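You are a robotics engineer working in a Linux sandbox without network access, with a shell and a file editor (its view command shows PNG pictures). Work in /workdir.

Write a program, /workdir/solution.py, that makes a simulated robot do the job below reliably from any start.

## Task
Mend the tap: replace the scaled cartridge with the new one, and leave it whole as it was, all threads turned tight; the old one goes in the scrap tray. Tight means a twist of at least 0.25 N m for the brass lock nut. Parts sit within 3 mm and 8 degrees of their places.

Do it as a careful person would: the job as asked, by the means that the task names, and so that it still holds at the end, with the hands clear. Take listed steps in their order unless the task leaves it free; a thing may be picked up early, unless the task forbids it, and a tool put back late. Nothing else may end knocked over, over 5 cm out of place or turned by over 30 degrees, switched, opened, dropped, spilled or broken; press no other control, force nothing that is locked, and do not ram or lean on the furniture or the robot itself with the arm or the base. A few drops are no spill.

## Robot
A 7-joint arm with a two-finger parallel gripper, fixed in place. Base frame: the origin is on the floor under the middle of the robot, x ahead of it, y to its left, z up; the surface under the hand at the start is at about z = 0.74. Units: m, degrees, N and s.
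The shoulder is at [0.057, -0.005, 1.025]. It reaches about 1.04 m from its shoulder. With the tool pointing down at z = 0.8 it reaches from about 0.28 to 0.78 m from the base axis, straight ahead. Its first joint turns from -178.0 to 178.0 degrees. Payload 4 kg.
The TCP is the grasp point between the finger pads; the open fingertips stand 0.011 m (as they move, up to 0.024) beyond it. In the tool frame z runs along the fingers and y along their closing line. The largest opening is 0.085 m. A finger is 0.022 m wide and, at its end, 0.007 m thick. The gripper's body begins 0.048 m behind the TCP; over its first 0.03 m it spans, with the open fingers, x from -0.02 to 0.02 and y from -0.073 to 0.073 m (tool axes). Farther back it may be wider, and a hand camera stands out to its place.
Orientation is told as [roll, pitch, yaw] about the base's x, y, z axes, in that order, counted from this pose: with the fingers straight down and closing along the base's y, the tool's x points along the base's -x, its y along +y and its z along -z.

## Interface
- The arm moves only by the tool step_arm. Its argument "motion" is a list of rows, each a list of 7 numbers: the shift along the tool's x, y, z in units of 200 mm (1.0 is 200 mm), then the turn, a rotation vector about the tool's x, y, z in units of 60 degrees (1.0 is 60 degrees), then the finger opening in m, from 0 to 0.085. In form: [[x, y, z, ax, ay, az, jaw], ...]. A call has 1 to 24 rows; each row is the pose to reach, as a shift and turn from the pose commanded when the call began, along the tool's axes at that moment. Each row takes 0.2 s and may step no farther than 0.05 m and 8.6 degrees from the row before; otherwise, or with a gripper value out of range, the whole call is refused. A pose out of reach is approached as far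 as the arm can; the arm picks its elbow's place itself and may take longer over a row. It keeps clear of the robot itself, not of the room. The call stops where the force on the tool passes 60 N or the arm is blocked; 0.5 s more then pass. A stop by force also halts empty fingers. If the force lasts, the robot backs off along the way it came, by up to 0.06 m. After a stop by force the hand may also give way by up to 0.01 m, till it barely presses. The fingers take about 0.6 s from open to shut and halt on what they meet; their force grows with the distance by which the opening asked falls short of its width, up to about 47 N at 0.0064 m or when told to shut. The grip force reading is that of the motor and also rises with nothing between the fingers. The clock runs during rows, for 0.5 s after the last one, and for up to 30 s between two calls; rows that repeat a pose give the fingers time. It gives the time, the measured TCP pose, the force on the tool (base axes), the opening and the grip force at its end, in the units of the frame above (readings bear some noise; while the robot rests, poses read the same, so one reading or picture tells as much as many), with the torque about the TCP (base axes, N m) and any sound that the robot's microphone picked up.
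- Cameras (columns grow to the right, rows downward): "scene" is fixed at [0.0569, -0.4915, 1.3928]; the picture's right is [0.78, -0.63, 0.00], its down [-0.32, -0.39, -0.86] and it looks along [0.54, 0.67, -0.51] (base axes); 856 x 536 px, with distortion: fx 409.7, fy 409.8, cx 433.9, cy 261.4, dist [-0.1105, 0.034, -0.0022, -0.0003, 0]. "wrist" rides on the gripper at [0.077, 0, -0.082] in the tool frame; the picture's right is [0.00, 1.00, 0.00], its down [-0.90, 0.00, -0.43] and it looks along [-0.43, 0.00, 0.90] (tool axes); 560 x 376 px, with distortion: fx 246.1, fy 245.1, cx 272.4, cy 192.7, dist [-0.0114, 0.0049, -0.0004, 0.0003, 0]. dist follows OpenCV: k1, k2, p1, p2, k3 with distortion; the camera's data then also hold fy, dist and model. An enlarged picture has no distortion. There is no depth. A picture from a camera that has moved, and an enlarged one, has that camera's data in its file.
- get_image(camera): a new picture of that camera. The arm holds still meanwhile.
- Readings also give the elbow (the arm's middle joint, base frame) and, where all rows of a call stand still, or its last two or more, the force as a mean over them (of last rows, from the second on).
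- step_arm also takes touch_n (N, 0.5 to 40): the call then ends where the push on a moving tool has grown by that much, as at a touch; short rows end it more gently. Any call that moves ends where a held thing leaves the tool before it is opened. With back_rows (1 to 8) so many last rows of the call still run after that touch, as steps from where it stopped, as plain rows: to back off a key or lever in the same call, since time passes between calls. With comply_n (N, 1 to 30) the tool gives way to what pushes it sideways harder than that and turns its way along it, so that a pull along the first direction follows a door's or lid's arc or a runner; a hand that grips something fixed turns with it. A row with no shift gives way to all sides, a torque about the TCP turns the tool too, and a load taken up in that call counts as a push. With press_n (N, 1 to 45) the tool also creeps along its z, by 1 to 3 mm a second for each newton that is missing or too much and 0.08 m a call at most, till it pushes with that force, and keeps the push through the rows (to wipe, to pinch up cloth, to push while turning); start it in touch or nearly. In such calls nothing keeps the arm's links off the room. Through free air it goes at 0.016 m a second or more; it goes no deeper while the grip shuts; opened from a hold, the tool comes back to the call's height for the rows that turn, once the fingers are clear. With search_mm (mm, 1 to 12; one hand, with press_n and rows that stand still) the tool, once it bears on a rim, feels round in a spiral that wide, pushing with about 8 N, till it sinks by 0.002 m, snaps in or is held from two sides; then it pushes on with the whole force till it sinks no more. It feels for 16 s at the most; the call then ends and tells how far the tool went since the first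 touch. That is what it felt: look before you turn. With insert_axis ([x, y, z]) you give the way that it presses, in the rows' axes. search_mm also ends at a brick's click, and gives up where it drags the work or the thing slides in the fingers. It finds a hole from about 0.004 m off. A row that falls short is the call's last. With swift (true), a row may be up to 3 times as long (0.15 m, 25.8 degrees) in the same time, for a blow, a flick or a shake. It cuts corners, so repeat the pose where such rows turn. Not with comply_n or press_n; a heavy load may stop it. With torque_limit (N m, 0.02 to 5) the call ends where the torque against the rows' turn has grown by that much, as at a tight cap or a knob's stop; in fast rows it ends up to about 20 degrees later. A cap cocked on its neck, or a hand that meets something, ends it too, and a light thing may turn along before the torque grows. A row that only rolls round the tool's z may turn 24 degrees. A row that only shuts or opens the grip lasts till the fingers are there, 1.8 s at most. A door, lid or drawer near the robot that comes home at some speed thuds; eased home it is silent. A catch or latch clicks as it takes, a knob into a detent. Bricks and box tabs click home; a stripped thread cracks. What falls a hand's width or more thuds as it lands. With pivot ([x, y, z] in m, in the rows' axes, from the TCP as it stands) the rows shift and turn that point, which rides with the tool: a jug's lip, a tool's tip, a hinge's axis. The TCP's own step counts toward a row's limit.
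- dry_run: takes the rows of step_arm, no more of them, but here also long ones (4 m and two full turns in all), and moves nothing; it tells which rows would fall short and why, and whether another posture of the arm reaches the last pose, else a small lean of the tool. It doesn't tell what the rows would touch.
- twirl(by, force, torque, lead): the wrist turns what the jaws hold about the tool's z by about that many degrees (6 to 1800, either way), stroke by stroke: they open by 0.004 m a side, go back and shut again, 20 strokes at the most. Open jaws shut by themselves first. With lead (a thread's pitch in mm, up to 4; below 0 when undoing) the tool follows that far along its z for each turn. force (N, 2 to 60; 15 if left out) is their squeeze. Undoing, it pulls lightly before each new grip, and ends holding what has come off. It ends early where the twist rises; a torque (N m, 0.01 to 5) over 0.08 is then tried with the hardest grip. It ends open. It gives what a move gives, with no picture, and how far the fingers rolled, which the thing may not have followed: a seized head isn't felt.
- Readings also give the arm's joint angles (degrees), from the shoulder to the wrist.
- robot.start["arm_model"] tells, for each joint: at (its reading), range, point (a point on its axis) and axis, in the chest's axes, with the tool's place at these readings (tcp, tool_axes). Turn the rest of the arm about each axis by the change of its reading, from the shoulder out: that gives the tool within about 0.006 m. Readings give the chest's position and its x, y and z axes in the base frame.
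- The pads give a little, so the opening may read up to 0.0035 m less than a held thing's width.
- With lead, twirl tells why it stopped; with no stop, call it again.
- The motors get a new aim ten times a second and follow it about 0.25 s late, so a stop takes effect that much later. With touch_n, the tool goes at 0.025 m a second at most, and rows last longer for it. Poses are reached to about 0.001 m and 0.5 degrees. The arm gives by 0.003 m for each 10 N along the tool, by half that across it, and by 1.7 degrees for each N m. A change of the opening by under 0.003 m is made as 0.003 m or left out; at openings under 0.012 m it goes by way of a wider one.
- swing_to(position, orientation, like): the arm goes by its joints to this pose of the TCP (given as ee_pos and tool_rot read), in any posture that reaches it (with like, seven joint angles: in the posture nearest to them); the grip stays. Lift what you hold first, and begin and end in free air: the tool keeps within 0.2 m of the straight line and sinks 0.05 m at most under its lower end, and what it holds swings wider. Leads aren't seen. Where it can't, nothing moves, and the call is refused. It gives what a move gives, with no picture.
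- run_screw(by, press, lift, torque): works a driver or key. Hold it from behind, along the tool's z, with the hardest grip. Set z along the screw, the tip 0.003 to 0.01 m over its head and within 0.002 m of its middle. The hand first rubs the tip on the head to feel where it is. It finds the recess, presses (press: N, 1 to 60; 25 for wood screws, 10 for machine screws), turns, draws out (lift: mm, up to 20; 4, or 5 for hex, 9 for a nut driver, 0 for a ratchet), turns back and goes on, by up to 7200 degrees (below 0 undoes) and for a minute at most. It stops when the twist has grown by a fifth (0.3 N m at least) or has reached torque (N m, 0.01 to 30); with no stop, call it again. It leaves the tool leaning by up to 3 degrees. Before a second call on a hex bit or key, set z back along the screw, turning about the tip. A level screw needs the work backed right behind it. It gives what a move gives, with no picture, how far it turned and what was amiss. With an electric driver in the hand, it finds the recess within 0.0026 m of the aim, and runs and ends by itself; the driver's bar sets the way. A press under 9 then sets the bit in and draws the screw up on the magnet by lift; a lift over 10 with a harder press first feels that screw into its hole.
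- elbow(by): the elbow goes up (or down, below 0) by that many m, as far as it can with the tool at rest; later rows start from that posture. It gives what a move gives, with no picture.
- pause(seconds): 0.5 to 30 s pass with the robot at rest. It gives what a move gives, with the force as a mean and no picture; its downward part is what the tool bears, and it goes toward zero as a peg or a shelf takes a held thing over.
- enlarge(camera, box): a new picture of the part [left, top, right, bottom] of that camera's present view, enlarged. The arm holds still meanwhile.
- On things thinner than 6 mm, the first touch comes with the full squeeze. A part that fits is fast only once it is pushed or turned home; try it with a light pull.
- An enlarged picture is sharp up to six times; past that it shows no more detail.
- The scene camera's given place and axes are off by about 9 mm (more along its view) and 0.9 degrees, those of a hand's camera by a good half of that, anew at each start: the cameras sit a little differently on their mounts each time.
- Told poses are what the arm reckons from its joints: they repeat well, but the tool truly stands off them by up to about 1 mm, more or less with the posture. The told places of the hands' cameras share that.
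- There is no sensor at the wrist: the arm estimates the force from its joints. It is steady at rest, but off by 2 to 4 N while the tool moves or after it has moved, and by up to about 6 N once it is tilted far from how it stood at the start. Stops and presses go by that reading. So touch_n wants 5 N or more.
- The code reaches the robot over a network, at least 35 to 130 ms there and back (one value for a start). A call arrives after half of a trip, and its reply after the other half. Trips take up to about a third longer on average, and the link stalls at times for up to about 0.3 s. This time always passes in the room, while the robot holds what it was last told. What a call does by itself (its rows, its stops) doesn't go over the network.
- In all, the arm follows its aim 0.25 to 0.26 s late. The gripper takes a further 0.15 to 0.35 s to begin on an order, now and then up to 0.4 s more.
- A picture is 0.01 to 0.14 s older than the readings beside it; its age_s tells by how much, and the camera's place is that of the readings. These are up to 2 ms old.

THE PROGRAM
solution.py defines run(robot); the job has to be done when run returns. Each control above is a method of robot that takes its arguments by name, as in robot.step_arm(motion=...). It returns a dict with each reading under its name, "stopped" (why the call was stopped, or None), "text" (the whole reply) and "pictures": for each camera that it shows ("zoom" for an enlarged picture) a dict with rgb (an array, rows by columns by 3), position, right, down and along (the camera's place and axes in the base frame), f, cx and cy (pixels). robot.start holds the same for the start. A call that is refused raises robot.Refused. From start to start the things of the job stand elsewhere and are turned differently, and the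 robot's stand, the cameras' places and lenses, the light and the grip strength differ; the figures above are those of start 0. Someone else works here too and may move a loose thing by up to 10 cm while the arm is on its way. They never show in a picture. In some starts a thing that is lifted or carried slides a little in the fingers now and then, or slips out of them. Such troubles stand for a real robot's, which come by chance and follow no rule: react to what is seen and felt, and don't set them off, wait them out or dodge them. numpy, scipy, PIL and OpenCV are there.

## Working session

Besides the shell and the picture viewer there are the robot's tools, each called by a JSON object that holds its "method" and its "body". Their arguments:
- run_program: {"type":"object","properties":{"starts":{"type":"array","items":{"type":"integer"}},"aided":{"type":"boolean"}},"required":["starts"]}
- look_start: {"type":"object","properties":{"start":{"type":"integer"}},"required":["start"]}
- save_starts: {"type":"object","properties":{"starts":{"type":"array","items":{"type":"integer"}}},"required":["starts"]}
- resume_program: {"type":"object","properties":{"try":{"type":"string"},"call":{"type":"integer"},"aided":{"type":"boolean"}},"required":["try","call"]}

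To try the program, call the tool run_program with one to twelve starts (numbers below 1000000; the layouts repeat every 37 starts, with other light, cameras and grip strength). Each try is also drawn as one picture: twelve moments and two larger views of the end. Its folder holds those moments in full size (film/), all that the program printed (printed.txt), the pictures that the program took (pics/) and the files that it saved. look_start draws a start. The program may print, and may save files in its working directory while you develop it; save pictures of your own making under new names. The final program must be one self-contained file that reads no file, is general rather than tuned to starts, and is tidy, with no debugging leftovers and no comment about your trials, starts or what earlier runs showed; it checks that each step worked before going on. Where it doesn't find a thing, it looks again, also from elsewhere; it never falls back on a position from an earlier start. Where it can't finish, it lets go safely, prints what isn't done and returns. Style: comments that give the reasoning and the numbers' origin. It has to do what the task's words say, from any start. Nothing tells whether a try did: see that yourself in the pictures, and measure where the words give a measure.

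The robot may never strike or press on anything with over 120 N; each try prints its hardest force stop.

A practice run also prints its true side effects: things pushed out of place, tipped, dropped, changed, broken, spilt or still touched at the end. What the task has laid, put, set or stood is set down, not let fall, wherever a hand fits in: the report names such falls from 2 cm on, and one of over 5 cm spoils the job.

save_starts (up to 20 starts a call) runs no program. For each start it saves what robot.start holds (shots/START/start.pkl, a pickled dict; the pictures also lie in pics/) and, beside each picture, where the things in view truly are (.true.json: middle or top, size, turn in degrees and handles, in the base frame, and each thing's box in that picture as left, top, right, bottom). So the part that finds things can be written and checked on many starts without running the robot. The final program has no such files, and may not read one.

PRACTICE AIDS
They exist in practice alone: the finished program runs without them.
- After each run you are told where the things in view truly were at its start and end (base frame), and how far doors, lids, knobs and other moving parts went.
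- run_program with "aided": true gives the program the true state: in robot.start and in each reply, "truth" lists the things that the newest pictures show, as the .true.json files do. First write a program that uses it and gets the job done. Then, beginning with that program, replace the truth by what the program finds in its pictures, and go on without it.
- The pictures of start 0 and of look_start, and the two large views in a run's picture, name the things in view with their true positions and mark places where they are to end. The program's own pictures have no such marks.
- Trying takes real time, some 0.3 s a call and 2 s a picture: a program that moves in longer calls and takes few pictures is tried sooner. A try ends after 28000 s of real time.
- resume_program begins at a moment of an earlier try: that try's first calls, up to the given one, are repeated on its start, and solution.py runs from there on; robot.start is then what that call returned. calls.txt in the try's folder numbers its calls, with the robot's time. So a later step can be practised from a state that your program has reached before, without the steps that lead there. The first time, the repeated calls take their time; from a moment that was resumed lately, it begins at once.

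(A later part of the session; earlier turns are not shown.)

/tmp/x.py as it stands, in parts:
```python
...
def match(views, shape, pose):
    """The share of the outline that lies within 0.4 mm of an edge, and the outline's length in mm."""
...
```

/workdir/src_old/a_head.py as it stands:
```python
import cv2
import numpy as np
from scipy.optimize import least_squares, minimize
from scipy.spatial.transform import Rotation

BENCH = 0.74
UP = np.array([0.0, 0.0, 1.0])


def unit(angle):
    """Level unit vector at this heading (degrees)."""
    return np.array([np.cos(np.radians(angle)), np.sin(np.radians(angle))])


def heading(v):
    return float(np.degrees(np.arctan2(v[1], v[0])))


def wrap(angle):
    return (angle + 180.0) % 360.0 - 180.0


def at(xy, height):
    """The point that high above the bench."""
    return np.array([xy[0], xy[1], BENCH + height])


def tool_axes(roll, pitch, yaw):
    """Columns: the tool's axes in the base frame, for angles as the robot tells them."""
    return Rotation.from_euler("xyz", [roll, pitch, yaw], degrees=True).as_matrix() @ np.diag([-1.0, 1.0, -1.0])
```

View /workdir/pics/a.png

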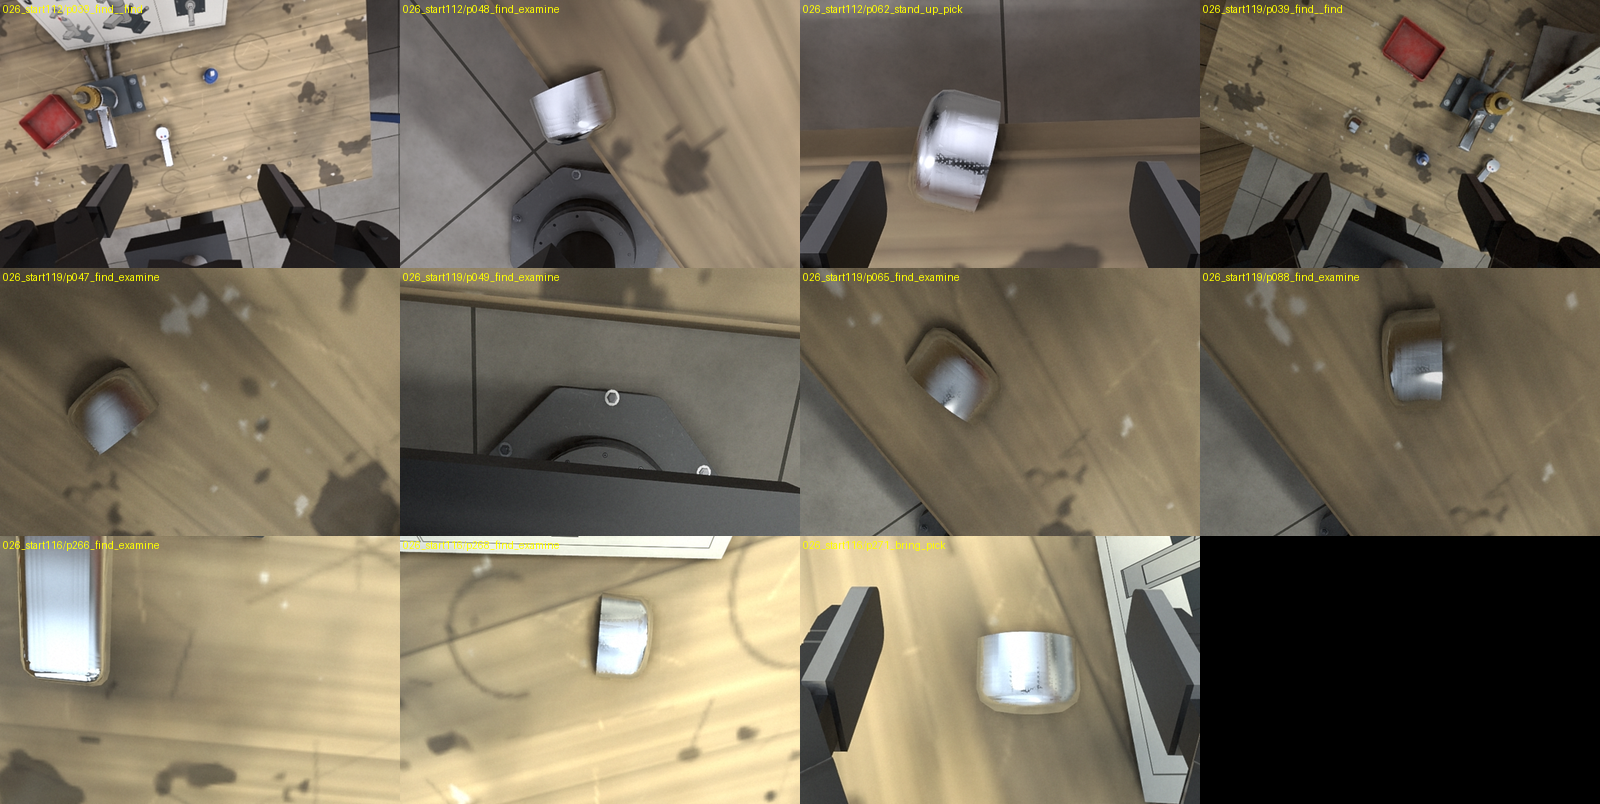

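```bash
cd /workdir && cat > dev/slips.py <<'EOF'
import re,glob,sys
for d in sorted(sum((glob.glob(f'runs/{p}*/log.txt') for p in sys.argv[1:]),[])):
    L=open(d).read().split('\n')
    for i,l in enumerate(L):
        m=re.match(r'>>> Setback: the (.*) slipped',l)
        if not m: continue
        nm=m[1]; key={'old cartridge':'scaled'}.get(nm,nm); monkey=any('MONKEY' in x for x in L[max(0,i-4):i])
        prev=[x for x in L[max(0,i-5):i] if re.match(r'\d+ \w+ t',x)][-1]; pos=re.search(r'\[([-\d. ]+)\]',prev)[1].split()
        T=None
        for j in range(i,min(len(L),i+150)):
            if L[j].startswith('     T') and key in L[j] and ('found' in L[j-1] or 'note' in L[j-1]): T=L[j]; break
        if not T: print(d[5:-8],nm,'?'); continue
        c=eval(re.search(r'(\[.*?\])',T)[1]); tilt=re.search(r'tilt (\d+)',T)[1]
        print(d[5:-8],'M' if monkey else 'REAL',nm,prev.split()[1],'z',round(float(pos[2])),'-> dist',round(((c[0]*1e3-float(pos[0]))**2+(c[1]*1e3-float(pos[1]))**2)**.5),'tilt',tilt,'z',round(c[2]*1e3-740))
EOF
python3 dev/slips.py 017 019 020 026 | sort -k2,3 | awk '$2=="REAL" || $3=="shroud"'
```

```text
026_start111 M shroud run_ z 187 -> dist 32 tilt 96 z 3
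026_start112 M shroud run_ z 194 -> dist 219 tilt 90 z -15
026_start114 M shroud run_ z 93 -> dist 14 tilt 0 z 16
026_start115 M shroud run_ z 191 -> dist 66 tilt 37 z 137
026_start116 M shroud run_ z 92 -> dist 87 tilt 57 z 7
026_start117 M shroud run_ z 160 -> dist 6 tilt 0 z 16
026_start118 M shroud run_ z 193 -> dist 55 tilt 0 z 16
026_start119 M shroud run_ z 194 -> dist 285 tilt 90 z -3
026_start120 M shroud run_ z 189 -> dist 40 tilt 0 z 16
026_start120 M shroud run_ z 194 -> dist 99 tilt 160 z 21
026_start121 M shroud run_ z 159 -> dist 255 tilt 100 z 1
017_start57 REAL lever strain z 204 -> dist 36 tilt 65 z 152
026_start111 REAL lever run_ z 188 -> dist 187 tilt 0 z 16
026_start115 REAL lever run_ z 192 -> dist 26 tilt 177 z 13
026_start117 REAL lever run_ z 172 -> dist 29 tilt 0 z 16
026_start121 REAL lever run_ z 54 -> dist 34 tilt 0 z 16
019_start0 REAL nut lift_clear z 188 -> dist 1 tilt 1 z 177
019_start0 REAL nut rise z 139 -> dist 37 tilt 180 z 40
026_start115 REAL nut run_ z 186 -> dist 2 tilt 0 z 116
026_start118 REAL nut run_ z 188 -> dist 1 tilt 0 z 121
026_start115 REAL shroud run_ z 190 -> dist 122 tilt 160 z 22
026_start116 REAL shroud run_ z 187 -> dist 111 tilt 90 z -15
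```

```bash
cd /workdir; ls; ls src dev; wc -l src/*; cat src/0_doc.txt; cat src/a_head.py src/b_things.py
```

```text
__pycache__
dev
lib0.py
mont.py
pics
runs
shots
solution.py
src
src_old
start0
summ.py
t1.py
dev:
aided1.py
e1.py
e_drop.py
e_flip.py
e_hit.py
e_pull.py
e_sunk.py
ed.py
f.sh
fallback_022.py
final.py
fitshape.py
full.py
lg.sh
lib.py
log.py
main.py
mk.sh
pm.py
pv.py
s2.sh
shapes0.py
sk.sh
slips.py
survey.py
survey2.py
t_b2.py
t_b3.py
t_blue.py
t_cal.py
t_cal2.py
t_g.py
t_lv.py
t_sh.py
t_sh2.py
t_survey.py
v0.py
x.sh

src:
0_doc.txt
a_head.py
b_things.py
c_view.py
d_fit.py
e_camera.py
f_colour.py
g_arm.py
h_bench.py
i_job.py
    9 src/0_doc.txt
  136 src/a_head.py
   92 src/b_things.py
  117 src/c_view.py
  103 src/d_fit.py
   50 src/e_camera.py
   42 src/f_colour.py
  120 src/g_arm.py
  316 src/h_bench.py
  587 src/i_job.py
 1572 total
"""Changes the cartridge of a mixer tap.

The lever, the shroud and the lock nut come off and are set on the bench, the scaled cartridge goes into the scrap
tray, and the new cartridge, nut, shroud and lever go on in that order.

Things are found by laying their outlines over the hand camera's pictures, and fitted by touch. A loose part is looked
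at anew before each grasp, and a held one before it is used. One that has slipped out of the fingers is searched for
and turned the right way up. Lengths are in m, angles in degrees and forces in N, unless a comment says otherwise.
"""
import contextlib
import itertools
import re
from collections import namedtuple

import cv2
import numpy as np
from scipy.optimize import least_squares
from scipy.spatial import ConvexHull
from scipy.spatial.transform import Rotation

BENCH = 0.74
UP = np.array([0.0, 0.0, 1.0])
MM = 0.001


# ---------------------------------------------------------------------------------------------------- geometry

def unit(angle):
    """Level unit vector at this heading (degrees)."""
    return np.array([np.cos(np.radians(angle)), np.sin(np.radians(angle))])


def heading(v):
    return float(np.degrees(np.arctan2(v[1], v[0])))


def wrap(angle, period=360.0):
    return (angle + period / 2) % period - period / 2


def at(xy, height):
    """The point that high above the bench."""
    return np.array([xy[0], xy[1], BENCH + height])


def frame(pos=(0, 0, 0), yaw=0.0, pitch=0.0, roll=0.0):
    """A pose as a 4 x 4 matrix. A tool's frame has z up the fingers and x away from the camera, so that its
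    angles are those that the robot tells; a part's frame sits in the middle of its foot, with x to its arm or lug."""
    pose = np.eye(4)
    pose[:3, :3] = Rotation.from_euler("xyz", [roll, pitch, yaw], degrees=True).as_matrix()
    pose[:3, 3] = pos
    return pose


def moved(pose, points):
    return np.asarray(points, float) @ pose[:3, :3].T + pose[:3, 3]


def shifted(pose, by):
    return frame(by) @ pose


def tilt_of(pose):
    return float(np.degrees(np.arccos(np.clip(pose[2, 2], -1, 1))))


def drum(*profile, sides=32):
    """Corners of a turned solid, from (radius, height) pairs."""
    angles = np.linspace(0, 2 * np.pi, sides, endpoint=False)
    return np.concatenate([np.c_[r * np.cos(angles), r * np.sin(angles), np.full(sides, z)] for r, z in profile])


def block(xs, ys, zs):
    return np.array(list(itertools.product(xs, ys, zs)), float)


def lattice(xs, ys, zs):
    """Points at most 14 mm apart that fill a box."""
    return block(*(np.linspace(low, high, 2 + int(abs(high - low) / 14)) for low, high in (xs, ys, zs)))


def ring(radius, z, x=0, y=0):
    return drum((radius, z), sides=32 if radius > 6 else 12) + [x, y, 0]


class Shape:
    """A thing made of convex solids, with level polygons drawn on it that show from above or below. Given in mm."""

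    def __init__(self, solids, above=(), below=(), spacing=1.5):
        self.solids = [corners * MM for corners in solids]
        self.corners = np.concatenate(self.solids)
        self.planes, edges = [], []
        for corners in solids:
            hull = ConvexHull(corners)
            self.planes.append(np.unique(np.round(hull.equations, 5), axis=0) * [1, 1, 1, MM])
            for face, others in enumerate(hull.neighbors):
                for k, other in enumerate(others):
                    left, right = hull.equations[[face, other], :3]
                    if other > face and left @ right < 0.9999:
                        edges.append((*corners[np.delete(hull.simplices[face], k)], left, right, left @ right < 0.87))
        for facing, marks in ((UP, above), (-UP, below)):
            edges += [(a, b, facing, facing, True) for mark in marks for a, b in zip(mark, np.roll(mark, 1, axis=0))]
        samples = []
        for a, b, left, right, sharp in edges:
            length = np.linalg.norm(b - a)
            count = max(1, round(length / spacing))
            samples += [np.r_[(a + (b - a) * (i + 0.5) / count) * MM, (b - a) / length, left, right, sharp, length / count]
                        for i in range(count)]
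        self.samples = np.array(samples)
        self.filling = self.samples[::max(1, len(samples) // 300), :3]

    def outline(self, pose, eye):
        """Points on the creases and contours seen from the eye, their directions, and the mm that each stands for."""
        eye = moved(np.linalg.inv(pose), eye)
        rays = eye - self.samples[:, :3]
        left, right = (rays * self.samples[:, 6:9]).sum(axis=1) > 0, (rays * self.samples[:, 9:12]).sum(axis=1) > 0
        seen = self.samples[(left != right) | (left & (self.samples[:, 12] > 0))]
        for planes in self.planes:
            # A ray is blocked if it is inside all of a solid's planes at once; 0.5 mm keeps a solid off its own edges.
            near = seen[:, :3] @ planes[:, :3].T + planes[:, 3] + 0.5 * MM
            far = planes[:, :3] @ eye + planes[:, 3] + 0.5 * MM
            cross = near / (near - far + 1e-12)
            enters = np.where(far < near, cross, 0.0).max(axis=1)
            leaves = np.where(far >= near, cross, 1.0).min(axis=1)
            seen = seen[enters >= leaves]
        return moved(pose, seen[:, :3]), seen[:, 3:6] @ pose[:3, :3].T, seen[:, 13]

    def middle(self, pose):
        corners = moved(pose, self.corners)
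        return (corners.min(axis=0) + corners.max(axis=0)) / 2

    def lowest(self, pose):
        corners = moved(pose, self.corners)
        return corners[corners[:, 2].argmin()]

    def resting(self, pose, level=0.0):
        """The pose, raised or lowered till the thing just touches the level that high above the bench."""
        return shifted(pose, (BENCH + level - self.lowest(pose)[2]) * UP)

    def gap(self, pose, points):
        """How far each point stays off the thing, at least."""
        local = moved(np.linalg.inv(pose), points)
        return np.min([(local @ planes[:, :3].T + planes[:, 3]).max(axis=-1) for planes in self.planes], axis=0)


# ---------------------------------------------------------------------------------------------------- the things
# All sizes are in mm, measured by laying these outlines over enlarged pictures and by feeling with the fingers.

def bar(start, end, width, thick):
    """A bar whose top face runs from start to end, (x, y, z) each, mostly along x."""
    return np.concatenate([block([0], (-width / 2, width / 2), (-thick, 0)) + point for point in (start, end)])


LEVER_SOLIDS = [drum((21, 0), (21, 21.5), (18.3, 26)), bar((12, 0, 21.5), (96, 0, 30.5), 19.5, 8)]
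LEVER = Shape(LEVER_SOLIDS, [ring(2.6, 27.3, 8, y) for y in (4.8, -4.8)], [block((-4.6, 4.6), (-4.6, 4.6), [0])[[0, 1, 3, 2]]])
SHROUD = Shape([drum((27.5, 0), (27.5, 22.3), (27, 24.6), (25.7, 26.9), (23.4, 29), (20.4, 30.8), (16.6, 32.4))],
               [ring(13.3, 32.4)], [ring(25.5, 0)])
NUT = Shape([drum((23.2, 0), (23.2, 17.3))], [ring(13, 17.3)], [ring(20.7, 0)])
CARTRIDGE = Shape([drum((17.3, 0), (17.3, 36)), drum((12, 36), (12, 51)), block((-4.3, 4.3), (-4.3, 4.3), (51, 70.5)),
                   block((16.5, 20.6), (-4, 4), (27, 34))])

# The tap's frame lies on the bench under its axis, with x to the spout: plate, deck, body, spout and two hoses.
TAP_SOLIDS = [block((-50, 50), (-85, 85), (0, 2.5)), block((-50, 50), (-55, 55), (2.5, 26.5)), drum((27.5, 26.5), (27.5, 105)),
              bar((20, 0, 68), (121, 0, 86), 31, 16), bar((-50, 19.5, 8), (-137, 33, 8), 10, 8), bar((-50, -19.5, 8), (-137, -33, 8), 10, 8)]
BOLTS = [ring(9, 5.5, x, y) for x in (-32, 32) for y in (-71, 71)]
TAP = Shape(TAP_SOLIDS + [drum((21, 105), (21, 122))], BOLTS)
WHOLE_TAP = Shape(TAP_SOLIDS + [drum((27.5, 105), (27.5, 123), (21, 137))] + [s + [0, 0, 141] for s in LEVER_SOLIDS], BOLTS)

TRAY = Shape([block((-65, 65), (side * 47, side * 50), (0, 30)) for side in (1, -1)]
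             + [block((side * 62, side * 65), (-50, 50), (0, 30)) for side in (1, -1)])
TRAY_FLOOR, DECK = 0.004, 0.0265

# The leaflet leans back from its lower edge, which runs along y; the room behind it counts as taken.
LEAFLET = Shape([np.concatenate([block((-195, 0), (-215, 215), [0]), block((-195, -132), (-215, 215), [268])])], spacing=50)

PADS = Shape([block((-11, 11), (side * 42.5, side * 49.5), (-10.7, 26.8)) for side in (1, -1)])

# A place to grip, in m. width: between the pads; span: what they must open round; x: its place along the part's x;
# low, high: the stretch of the part's z that the fingertips may reach.
Handle = namedtuple("Handle", "width span x low high")
HUB, FACES = Handle(0.042, 0.042, 0, 0.0032, 0.0235), Handle(0.026, 0.03, 0, 0.002, 0.024)
ARM, TIP = Handle(0.022, 0.022, 0.037, 0.008, 0.025), Handle(0.022, 0.022, 0.08, 0.013, 0.028)
NECK, BODY = Handle(0.024, 0.036, 0, 0.039, 0.07), Handle(0.0346, 0.041, 0, 0.003, 0.03)
SKIRT, KNURL = Handle(0.055, 0.055, 0, 0.0034, 0.021), Handle(0.048, 0.048, 0, 0.0026, 0.0147)

# A way to lie. The lever also rests on its tip and on its side. A shroud that has fallen may jam in the bench's top
# at any tilt, about 23 mm deep, and creep along there.
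Rest = namedtuple("Rest", "pitch roll sunk", defaults=(0, 0, 0.0))
JAMMED = [Rest(pitch, sunk=0.023) for pitch in (55, 80, 108, 136, 160, 180)]

# seat: its foot's height on the tap; entry: the height at which its foot is clear of the tap; handles: the one for
# the work first; tipping: from this tilt it safely falls back onto its foot (some 15 degrees short of the balance).
Part = namedtuple("Part", "shape seat entry handles rests tipping")
OLD, NEW, ROUND = "old cartridge", "new cartridge", ("shroud", "nut")
PARTS = {
    "lever": Part(LEVER, 0.141, 0.156, [HUB, ARM, TIP], [Rest(), Rest(17), Rest(-2, 180), Rest(6.7, 90), Rest(6.7, -90)], 0),
    "shroud": Part(SHROUD, 0.105, 0.156, [SKIRT], [Rest(), Rest(90), Rest(180, sunk=0.002)] + JAMMED, 35),
    "nut": Part(NUT, 0.108, 0.156, [KNURL], [Rest(), Rest(90), Rest(180)], 45),
    OLD: Part(CARTRIDGE, 0.085, 0.122, [NECK, BODY], [Rest(), Rest(-90)], 15),
    NEW: Part(CARTRIDGE, 0.085, 0.122, [NECK, BODY], [Rest(), Rest(-90)], 15),
}

# The nut's thread: three turns of 1.5 mm. The task's 0.25 N m plus the 0.2 N m by which the torque reading may err.
THREAD, PITCH, TIGHT = 1080.0, 0.0015, 0.45


def jammed(name, pose):
    return PARTS[name].shape.lowest(pose)[2] < BENCH - 0.01


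def reach_of_tips(opening):
    """How far the fingertips stand beyond the TCP: 11 mm open, 24 mm shut, on the arc of the finger links."""
    return 0.024 - 0.013 * (opening / 0.085) ** 2


def hand_points(opening):
    """Points that fill the fingers, knuckles, palm, camera and wrist, in the tool's frame."""
    pad, tip = opening / MM / 2, reach_of_tips(opening) / MM
    half = np.concatenate([lattice((-11, 11), (pad, pad + 7), (-tip, 37 - tip)), lattice((-14, 14), (pad + 7, pad + 24), (30 - tip, 48)),
                           lattice((-22, 22), (0, 64 + pad / 4), (48, 78)), lattice((-100, -55), (0, 26), (68, 110)),
                           lattice((-92, -50), (0, 48), (150, 195))])
    wrist = drum(*((45 + z / 30, z) for z in range(80, 360, 20)), sides=16)
    return np.concatenate([half, half * [1, -1, 1], wrist]) * MM


def grasp(handle, pose, yaw, pitch):
    """The tool's pose to hold a part. The point of the pads that is 11 mm from their tip and from either side lies
    on the handle's axis, as deep as their corners may go, and they stay 2 mm above the bench."""
    tool = frame((0, 0, 0), yaw, pitch)
    along = tool[:3, 2] @ pose[:3, 2]
    corner = 0.011 * (abs(along) + np.sqrt(max(0.0, 1 - along ** 2)))
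    height = handle.low + corner if along > -0.1 else handle.high - corner
    tool = shifted(tool, moved(pose, (handle.x, 0, height)) + tool[:3, 2] * (reach_of_tips(handle.width) - 0.011))
    tips = moved(tool, block((-0.011, 0.011), [0], [-reach_of_tips(handle.width)]))
    return shifted(tool, max(0.0, BENCH + 0.002 - tips[:, 2].min()) * UP)
```

```bash
cd /workdir; cat src/c_view.py src/d_fit.py
```

```text
# ---------------------------------------------------------------------------------------------------- pictures

class Grid:
    """A square patch of a level plane: rows run along the base's x, columns along its y."""

    def __init__(self, centre, half, cell):
        self.cell = cell
        self.size = 2 * int(round(half / cell)) + 1
        self.corner = np.array(centre[:2], float) - cell * (self.size // 2)
        self.xy = self.place(np.stack(np.indices((self.size, self.size)), axis=-1))

    def place(self, row_col):
        return self.corner + self.cell * np.asarray(row_col, float)

    def cells(self, xy):
        return tuple(np.clip(np.rint((np.asarray(xy) - self.corner) / self.cell).astype(int), 0, self.size - 1).T)

    def blobs(self, mask, least):
        """The places of the cells of each patch of at least that many square mm, the largest first."""
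        count, labels, stats, _ = cv2.connectedComponentsWithStats(mask.astype(np.uint8))
        areas = stats[:, cv2.CC_STAT_AREA] * (self.cell / MM) ** 2
        return [self.xy[labels == k] for k in np.argsort(-areas) if k > 0 and areas[k] >= least]


def disc(size):
    return cv2.getStructuringElement(cv2.MORPH_ELLIPSE, (size, size))


def tool_frame(reading):
    roll, pitch, yaw = reading["tool_rot"]
    return frame(reading["ee_pos"], yaw, pitch, roll)


def camera_frame(picture):
    pose = frame(picture["position"])
    pose[:3, :3] = Rotation.from_matrix(np.column_stack([picture[k] for k in ("right", "down", "along")])).as_matrix()
    return pose


class View:
    """A picture of the hand camera."""

    def __init__(self, picture, camera, opening):
        self.picture, self.rgb, self.camera, self.opening = picture, picture["rgb"], camera, opening
        self.told = camera_frame(picture)
        self.tool = self.told @ np.linalg.inv(camera.in_tool)
        self.focal = np.array([picture["f"], picture.get("fy", picture["f"])])
        self.centre = np.array([picture["cx"], picture["cy"]])
        self.dist = np.array(picture.get("dist", np.zeros(5)), float)
        self.found_edges = None

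    def pose(self):
        return self.told @ self.camera.error

    def eye(self):
        return self.pose()[:3, 3]

    def project(self, points):
        pose = self.pose()
        local = (np.asarray(points, float) - pose[:3, 3]) @ pose[:3, :3]
        depth = np.maximum(local[..., 2], 1e-3)
        x, y = np.clip(local[..., 0] / depth, -3, 3), np.clip(local[..., 1] / depth, -3, 3)
        k1, k2, p1, p2, k3 = self.dist
        r2 = x * x + y * y
        gain = 1 + r2 * (k1 + r2 * (k2 + r2 * k3))
        bent = np.stack([x * gain + 2 * p1 * x * y + p2 * (r2 + 2 * x * x),
                         y * gain + 2 * p2 * x * y + p1 * (r2 + 2 * y * y)], axis=-1)
        return self.centre + self.focal * bent

    def on_level(self, pixels, height=0.0):
        """Where these pixels' rays meet the level that high above the bench."""
        matrix = np.array([[self.focal[0], 0, self.centre[0]], [0, self.focal[1], self.centre[1]], [0, 0, 1]])
        flat = cv2.undistortPoints(np.asarray(pixels, float).reshape(-1, 1, 2), matrix, self.dist).reshape(-1, 2)
        pose = self.pose()
        rays = np.c_[flat, np.ones(len(flat))] @ pose[:3, :3].T
        return pose[:2, 3] + rays[:, :2] * ((BENCH + height - pose[2, 3]) / rays[:, 2:])

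    def flat(self, image, grid, height=0.0):
        """The image, as it lies on the level that high above the bench."""
        pixels = self.project(np.dstack([grid.xy, np.full(grid.xy.shape[:2], BENCH + height)])).astype(np.float32)
        return cv2.remap(image, pixels[..., 0], pixels[..., 1], cv2.INTER_LINEAR)

    def covered(self, shape, pose):
        """Mask of the pixels that a thing covers."""
        mask = np.zeros(self.rgb.shape[:2], np.uint8)
        for corners in shape.solids:
            cv2.fillConvexPoly(mask, cv2.convexHull(self.project(moved(pose, corners)).astype(np.int32)), 1)
        return mask

    def clear(self, spare=0.007):
        """Mask of the pixels that the hand does not hide, from boxes round its pads, knuckles and palm."""
        mask = np.ones(self.rgb.shape[:2], np.uint8)
        if self.opening is None:
            return mask
        pad, tip, wide = self.opening / 2, reach_of_tips(self.opening) + spare, 0.011 + spare
        for side in (1, -1):
            for x, ys, zs in ((wide, (pad - spare, pad + 0.018 + spare), (-tip, 0.025)),
                              (wide + 0.009, (pad + 0.002 - 2 * spare, 0.08), (0.008, 0.05)), (0.02, (0.0, 0.08), (0.047, 0.06))):
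                corners = moved(self.tool, block((-x, x), side * np.array(ys), zs))
                cv2.fillConvexPoly(mask, cv2.convexHull(self.project(corners).astype(np.int32)), 0)
        return mask

    def edges(self):
        """Per pixel a complex number: its size (0 to 1) tells of a crisp edge, its angle is twice that of the edge's
        normal. Stains, grain and shadows are soft, so the slope at 3 px is taken off the slope at 1 px."""
        if self.found_edges is None:
            tone, slopes = np.sqrt(self.rgb.astype(np.float32) + 8), []
            for sigma in (1.0, 3.0):
                soft = cv2.GaussianBlur(tone, (0, 0), sigma)
                slopes.append(((cv2.Sobel(soft, -1, 1, 0) + 1j * cv2.Sobel(soft, -1, 0, 1)) ** 2).sum(axis=2))
            fine, coarse = np.sqrt(np.abs(slopes))
            crisp, clear = np.maximum(fine - coarse, 0), self.clear(0.002)
            size = crisp / (crisp + 1.5 * np.median(fine) + 0.05) * clear
            self.found_edges = (size * slopes[0] / (fine ** 2 + 1e-9)).astype(np.complex64), clear, crisp
        return self.found_edges


# ---------------------------------------------------------------------------------------------------- fitting shapes

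LEVEL = [0, 1, 5]  # the motions of a thing that lies on the bench, as refine() numbers them


def sample(image, pixels):
    pixels = pixels.astype(np.float32).reshape(len(pixels), -1, 2)
    if np.iscomplexobj(image):
        return sample(image.real, pixels) + 1j * sample(image.imag, pixels)
    return cv2.remap(np.ascontiguousarray(image), pixels[..., 0], pixels[..., 1], cv2.INTER_LINEAR)


def drawn(view, shape, pose):
    """The shape's outline in a view, where the hand doesn't hide it: points, pixels, normals and lengths in mm."""
    points, ways, lengths = shape.outline(pose, view.eye())
    pixels = view.project(points)
    along = view.project(points + ways * MM) - pixels
    size = np.linalg.norm(along, axis=1) + 1e-9
    lengths = lengths * size * np.linalg.norm(points - view.eye(), axis=1) / (view.focal[0] * MM)
    keep = (sample(view.edges()[1], pixels)[:, 0] > 0) & (points[:, 2] > BENCH - MM)
    return points[keep], pixels[keep], ((along[:, 1] - 1j * along[:, 0]) / size)[keep], lengths[keep]


def across(view, pixels, normals, offsets):
    """How well the picture's edges agree with the outline, at these offsets (px) along its normals."""
    spots = pixels[:, None] + offsets[None, :, None] * np.stack([normals.real, normals.imag], axis=1)[:, None]
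    found = sample(view.edges()[0], spots) * np.conj(normals ** 2)[:, None]
    return np.maximum(found.real - np.abs(found.imag), 0), spots


def scan(view, shape, poses, reach, cell=0.0016):
    """Slides each pose over the level square within reach; gives the best place for each, the best first."""
    blur = cell * view.focal[0] / np.linalg.norm(poses[0][:3, 3] - view.eye())
    edges = view.edges()[0]
    soft = np.pad(cv2.GaussianBlur(edges.real.copy(), (0, 0), 0.7 * blur) + 1j * cv2.GaussianBlur(edges.imag.copy(), (0, 0), 0.7 * blur), 1)
    shifts = Grid((0, 0), reach, cell).xy.reshape(-1, 2).astype(np.float32)
    found = []
    for pose in poses:
        points, pixels, normals, lengths = drawn(view, shape, pose)
        if len(points) < 20:
            continue
        some = slice(None, None, 1 + len(points) // 130)
        points, pixels, weights = points[some], pixels[some], (np.conj(normals ** 2) * lengths)[some] * some.step
        # Each point slides at its own rate, which keeps the perspective right.
        rates = np.stack([view.project(points + step) - view.project(points - step) for step in np.eye(3)[:2] * 0.01], axis=-1)
        spots = (pixels[..., None].astype(np.float32) + 1.5 + (rates / 0.02).astype(np.float32) @ shifts.T).astype(np.int32)
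        scores = (weights.astype(np.complex64) @ soft[spots[:, 1].clip(0, len(soft) - 1), spots[:, 0].clip(0, soft.shape[1] - 1)]).real
        found.append((scores.max() / np.sqrt(lengths.sum()), shifted(pose, np.r_[shifts[scores.argmax()], 0])))
    return [pose for _, pose in sorted(found, key=lambda f: -f[0])]


def refine(views, shape, pose, free, axes=np.eye(3), reaches=(4, 3, 2, 1.2, 0.8, 0.6)):
    """Pulls the outline onto the nearest edges, sought within a shrinking reach (mm). 'free' numbers the motions
    allowed: 0 to 2 are shifts along the axes, 3 to 5 turns about them."""
    for reach in reaches:
        rows, gaps = [], []
        for view in views:
            points, pixels, normals, lengths = drawn(view, shape, pose)
            if len(points) < 10:
                continue
            scale = MM * view.focal[0] / np.linalg.norm(pose[:3, 3] - view.eye())
            offsets = np.linspace(-1, 1, 25) * max(reach * scale, 2.0)
            agree, spots = across(view, pixels, normals, offsets)
            best = (agree * np.sqrt(sample(view.edges()[2], spots)) * np.exp(-(offsets / offsets[-1]) ** 2)).argmax(axis=1)
            weight = np.sqrt(lengths) * agree[np.arange(len(best)), best] / scale
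            motions = [a * MM for a in axes.T] + [np.cross(a, points - pose[:3, 3]) * np.radians(1) for a in axes.T]
            rates = [((view.project(points + motions[k]) - pixels) @ [1, 1j] * np.conj(normals)).real for k in free]
            rows.append(np.column_stack(rates) * weight[:, None])
            gaps.append(offsets[best] * weight)
        if not rows:
            break
        rows, gaps, step = np.concatenate(rows), np.concatenate(gaps), np.zeros(6)
        for _ in range(3):
            trust = rows / (1 + ((gaps - rows @ step[free]) / (0.4 * reach)) ** 2)[:, None]
            step[free] = np.linalg.solve(trust.T @ rows + 0.02 * np.eye(len(free)), trust.T @ gaps)
        pose = shifted(pose, axes @ step[:3] * MM)
        pose[:3, :3] = Rotation.from_rotvec(axes @ step[3:], degrees=True).as_matrix() @ pose[:3, :3]
    return pose


def match(views, shape, pose):
    """The share of the outline that lies within 0.4 mm of an edge, and the outline's length in mm."""
    hit = whole = 0.0
    for view in views:
        _, pixels, normals, lengths = drawn(view, shape, pose)
        if len(pixels):
            scale = MM * view.focal[0] / np.linalg.norm(pose[:3, 3] - view.eye())
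            hit += lengths @ across(view, pixels, normals, np.linspace(-1, 1, 5) * max(0.4 * scale, 0.7))[0].max(axis=1)
            whole += lengths.sum()
    return hit / max(whole, 60.0), whole


def best_fit(view, shape, families, reach, cell=0.0016, tries=4):
    """Of the best few poses of each family, slid and turned on their level, the one that explains most edges and is
    contradicted least. Gives the pose, its matched share (chance gives 0.15) and its outline's length."""
    fits = [(None, 0.0, 0.0)]
    for poses in families:
        for pose in scan(view, shape, poses, reach, cell)[:tries]:
            pose = refine([view], shape, pose, LEVEL)
            fits.append((pose, *match([view], shape, pose)))
    return max(fits, key=lambda fit: fit[1] ** 2 * fit[2])
```

```bash
cd /workdir; cat src/e_camera.py src/f_colour.py src/g_arm.py
```

```text
class Camera:
    """The hand camera sits a little off its told place. Only with the right error do all views agree about the
    bench's stains and grain, and do the open pads show where they are."""

    def __init__(self, start):
        self.in_tool = np.linalg.inv(tool_frame(start)) @ camera_frame(start["pictures"]["wrist"])
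        self.error = np.eye(4)
        self.seen, self.pairs = [], []

    def add(self, view, wood):
        eye = view.eye()
        grid = Grid(eye, min(0.5, 1.3 * (eye[2] - BENCH)), 0.0012)
        grey = cv2.cvtColor(view.flat(view.rgb, grid), cv2.COLOR_RGB2GRAY)
        mask = cv2.morphologyEx(view.flat(wood, grid), cv2.MORPH_CLOSE, np.ones((15, 15), np.uint8))
        mask = cv2.erode(mask * view.flat(view.clear(), grid), np.ones((15, 15), np.uint8))
        keys, words = cv2.SIFT_create(1500, contrastThreshold=0.012).detectAndCompute(grey, mask)
        if len(keys) < 10:
            return
        # OpenCV's SIFT tells places a quarter pixel too far down and right.
        spots = grid.place(np.array([k.pt[::-1] for k in keys]) - 0.25)
        pixels = view.project(np.c_[spots, np.full(len(spots), BENCH)])
        for other, other_pixels, other_words in self.seen:
            near = np.linalg.norm(spots[:, None] - other.on_level(other_pixels)[None], axis=2) < 0.05
            found = cv2.BFMatcher().knnMatch(words, other_words, k=2, mask=near.astype(np.uint8))
            good = np.array([(m[0].queryIdx, m[0].trainIdx) for m in found
                             if len(m) == 2 and m[0].distance < 0.7 * m[1].distance])
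            if len(good) >= 8:
                self.pairs.append((view, pixels[good[:, 0]], other, other_pixels[good[:, 1]]))
        self.seen.append((view, pixels, words))

    def solve(self):
        """Matches are good to about 0.8 mm; the told place to about 6 mm and 0.6 degrees."""
        def misfit(error, pads=None):
            self.error = frame(error[3:] * 0.006 if pads is None else (0, 0, 0), *error[:3] * 0.6)
            if pads is not None:
                self.error[:3, 3] = np.linalg.inv(self.in_tool)[:3, 3] - self.error[:3, :3] @ pads
            return np.concatenate([(a.on_level(pa) - b.on_level(pb)).ravel() / 0.0008 for a, pa, b, pb in self.pairs] + [error])

        rough = least_squares(misfit, np.zeros(6), loss="soft_l1", f_scale=2.0, bounds=(-3, 3)).x
        misfit(rough)
        # The bench leaves the camera's shift unsure by 2 mm. The pads pin it, and the bench then tells the turn alone.
        pads = []
        for view, _, _ in self.seen:
            bare = View(view.picture, self, None)
            pose = refine([bare], PADS, view.tool, [0, 1], view.pose()[:3, :3], reaches=(4, 3, 2, 1, 1))
            pads.append(moved(np.linalg.inv(view.pose()), pose[:3, 3]))
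        pads = np.median(pads, axis=0)
        misfit(least_squares(misfit, rough[:3], loss="cauchy", bounds=(-3.5, 3.5), args=(pads,)).x, pads)


# ---------------------------------------------------------------------------------------------------- colours

def tints(rgb):
    """log(R / G), log(B / G) and log(G). Shade changes only the last, a colour cast only shifts the first two."""
    red, green, blue = np.log(cv2.GaussianBlur(rgb.astype(np.float32), (0, 0), 1.0) + 6).transpose(2, 0, 1)
    return np.dstack([red - green, blue - green, green])


class Colours:
    """Tells colours by how they differ from the bench's wood, which lies under the hand at the start."""

    def __init__(self, view):
        grid = Grid(view.tool[:3, 3], 0.25, 0.004)
        near = view.flat(tints(view.rgb), grid)[view.flat(view.clear(), grid) > 0]
        # Floor, robot and paper are greyer than the wood, stains and shadows darker.
        near = near[near[:, 1] <= np.median(near[:, 1])]
        self.wood = np.median(near[near[:, 2] >= np.median(near[:, 2])], axis=0)

    def masks(self, view):
        red, blue, light = (tints(view.rgb) - self.wood).transpose(2, 0, 1)
        clear = view.clear() > 0
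        wood = (np.abs(red) < 0.13) & (np.abs(blue) < 0.17) & clear
        light = light - (np.median(light[wood]) if wood.any() else 0.0)
        found = {"wood": wood, "red": red > 0.55, "blue": (red < -0.27) & (blue - red > 0.85), "brass": blue < -0.3,
                 "dark": (red < -0.13) & (blue > 0.24) & (light < -0.3), "paper": (blue > 0.15) & (red < 0) & (light > -0.1)}
        return {name: (mask & clear).astype(np.uint8) for name, mask in found.items()}

    def patches(self, view, colour, least, height):
        """Patches of a colour that have the bench's wood round them, unlike bricks, floor and the leaflet's drawings."""
        masks, grid = self.masks(view), Grid(view.eye(), 0.7, 0.002)
        wood, seen = view.flat(masks["wood"], grid, height), view.flat(view.clear(), grid, height)
        mask = cv2.morphologyEx(view.flat(masks[colour], grid, height), cv2.MORPH_CLOSE, np.ones((5, 5), np.uint8))
        found = []
        for cells in grid.blobs(mask, least):
            inside = np.zeros_like(mask)
            cv2.fillConvexPoly(inside, cv2.convexHull(np.rint((cells - grid.corner) / grid.cell).astype(np.int32)[:, ::-1]), 1)
            around = (cv2.dilate(inside, np.ones((31, 31), np.uint8)) > inside) & (seen > 0)
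            if np.ptp(cells, axis=0).max() < 0.3 and wood[around].sum() > 0.4 * around.sum():
                found.append(cells)
        return found


# ---------------------------------------------------------------------------------------------------- the arm

class Setback(Exception):
    """A step went wrong in a way that another attempt may mend."""


class Arm:
    """Collects rows with to() and wait(), and sends them with run(). Its yaw is never wrapped: the twist, which is
    the yaw less the hand's bearing from the base, has to stay between 0 and 360, where the last joint ends."""

    FLIP = np.diag([-1.0, 1.0, -1.0])

    def __init__(self, robot):
        self.robot, self.reading, self.queue, self.unsent, self.heard = robot, robot.start, [], [], ""
        model = robot.start["arm_model"]
        self.shoulder = np.array([*model["point"][0][:2], model["point"][1][2]]) + robot.start["chest position"]
        self.jaw = min(0.085, self.reading["opening"])
        self.sync()

    def bearing(self, xy):
        return heading(np.asarray(xy)[:2] - self.shoulder[:2])

    def twist(self, tool):
        return (heading(tool[:, 0]) - self.bearing(tool[:3, 3])) % 360.0

    def overreach(self, tool):
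        """1 if the arm, with its elbow up, would come within 7 mm of straight or 5 degrees of the wrist's limit of 117;
        -1 if it would fold to near the elbow's limit, which leaves 0.24 m from shoulder to wrist; else 0.
        The lengths are those of the arm's model: upper arm, forearm, and from the wrist to the TCP."""
        upper, fore, hand = 0.421, 0.314, 0.31
        line = moved(tool, hand * UP) - self.shoulder
        span = np.linalg.norm(line)
        at_wrist = np.degrees(np.arccos(np.clip((span ** 2 + fore ** 2 - upper ** 2) / (2 * span * fore), -1, 1)))
        outward, rising = unit(heading((np.hypot(*line[:2]), line[2])) - at_wrist)
        forearm = np.r_[outward * unit(heading(line)), rising]
        return -1 if span < 0.26 else int(span > upper + fore - 0.007 or forearm @ tool[:3, 2] > -np.cos(np.radians(112)))

    def here(self):
        return np.array(self.reading["ee_pos"], float)

    def force(self):
        return np.array(self.reading.get("mean force", self.reading["ft_force"]), float)

    def pose(self):
        return frame(self.pos, *self.angles)

    def sync(self):
        """After a stop, the robot's commanded pose is the measured one."""
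        roll, pitch, yaw = self.reading["tool_rot"]
        # The last joint reads about the twist less 180, which tells on which side of its dead zone the hand is.
        about = self.bearing(self.here()) + self.reading["joint angles"][6] + 180.0
        self.pos, self.angles = self.here(), np.array([about + wrap(yaw - about), pitch, roll])
        self.sent = self.pose()

    def state(self, pose):
        roll, pitch = heading((pose[2, 2], pose[2, 1])), -np.degrees(np.arcsin(pose[2, 0]))
        return np.r_[pose[:3, 3], self.bearing(pose[:3, 3]) + self.twist(pose), pitch, roll]

    def to(self, goal=None, yaw=None, jaw=None, step=0.045, turn=8.0):
        """A straight move to a point or a pose, by at most this step and turn a row."""
        start = np.r_[self.pos, self.angles]
        end = self.state(goal) if np.ndim(goal) == 2 else np.r_[self.pos if goal is None else goal, self.angles]
        end[3] = end[3] if yaw is None else yaw
        self.pos, self.angles, self.jaw = end[:3], end[3:], self.jaw if jaw is None else min(jaw, 0.085)
        count = max(1, int(np.ceil(max(np.linalg.norm((end - start)[:3]) / step, np.abs((end - start)[3:]).sum() / turn))))
        self.queue += [(start + (end - start) * i / count, self.jaw) for i in range(1, count + 1)]
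        return self

    def wait(self, rows):
        self.queue += [(np.r_[self.pos, self.angles], self.jaw)] * rows
        return self

    def rows(self, queue):
        """The rows as step_arm takes them, and whether one of them is so long that it needs 'swift'."""
        rows, spin, swift, last = [], np.zeros(3), False, self.sent
        axes = self.sent[:3, :3] @ self.FLIP
        for state, jaw in queue:
            pose = frame(state[:3], *state[3:])
            vector = Rotation.from_matrix(axes.T @ pose[:3, :3] @ self.FLIP).as_rotvec(degrees=True)
            spin = vector * (1.0 - 360.0 / np.linalg.norm(vector)) if np.linalg.norm(vector - spin) > 180.0 else vector
            step = np.linalg.inv(last) @ pose
            swift |= np.linalg.norm(step[:3, 3]) > 0.0495 or np.degrees(Rotation.from_matrix(step[:3, :3]).magnitude()) > 8.55
            rows.append(np.r_[axes.T @ (state[:3] - self.sent[:3, 3]) / 0.2, spin / 60.0, jaw].tolist())
            last = pose
        return rows, bool(swift), last

    def reaches(self, pose):
        """Asks the robot whether its joints allow this pose."""
        reply = self.robot.dry_run(motion=self.rows([(self.state(pose), self.jaw)])[0])
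        return "fall short" not in reply["text"]

    def unwind(self, tool):
        """Swings to a pose in free air with the elbow up. With its shoulder turned aside, as it may start, the first
        joint would run into its end later."""
        state = self.state(tool)
        like = [self.bearing(state[:3]), 25, 0, 57, 0, 98, self.twist(tool) - 180]
        self.reading = self.robot.swing_to(position=state[:3].tolist(), orientation=[state[5], state[4], wrap(state[3])], like=like)
        self.sync()

    def run(self, **options):
        """Sends the rows, 24 to a call. If the arm stops, tells why and keeps the rows that are left in 'unsent'."""
        queue, self.queue, self.heard = self.queue, [], ""
        for first in range(0, len(queue), 24):
            rows, swift, pose = self.rows(queue[first:first + 24])
            self.reading = self.robot.step_arm(motion=rows, **options, **({"swift": True} if swift else {}))
            self.sent, self.heard = pose, self.heard + self.reading.get("heard", "")
            stopped = self.reading["stopped"] or ("out of reach" if "out of reach" in self.reading["text"] else None)
            if stopped:
                row = re.search(r"row (\d+)", stopped)
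                self.unsent = queue[first + (int(row[1]) - 1 if row else 0):]
                self.sync()
                return stopped
        return None

    def resume(self):
        state = self.unsent[-1][0]
        self.queue, self.pos, self.angles = self.unsent, state[:3], state[3:]
        return self
```

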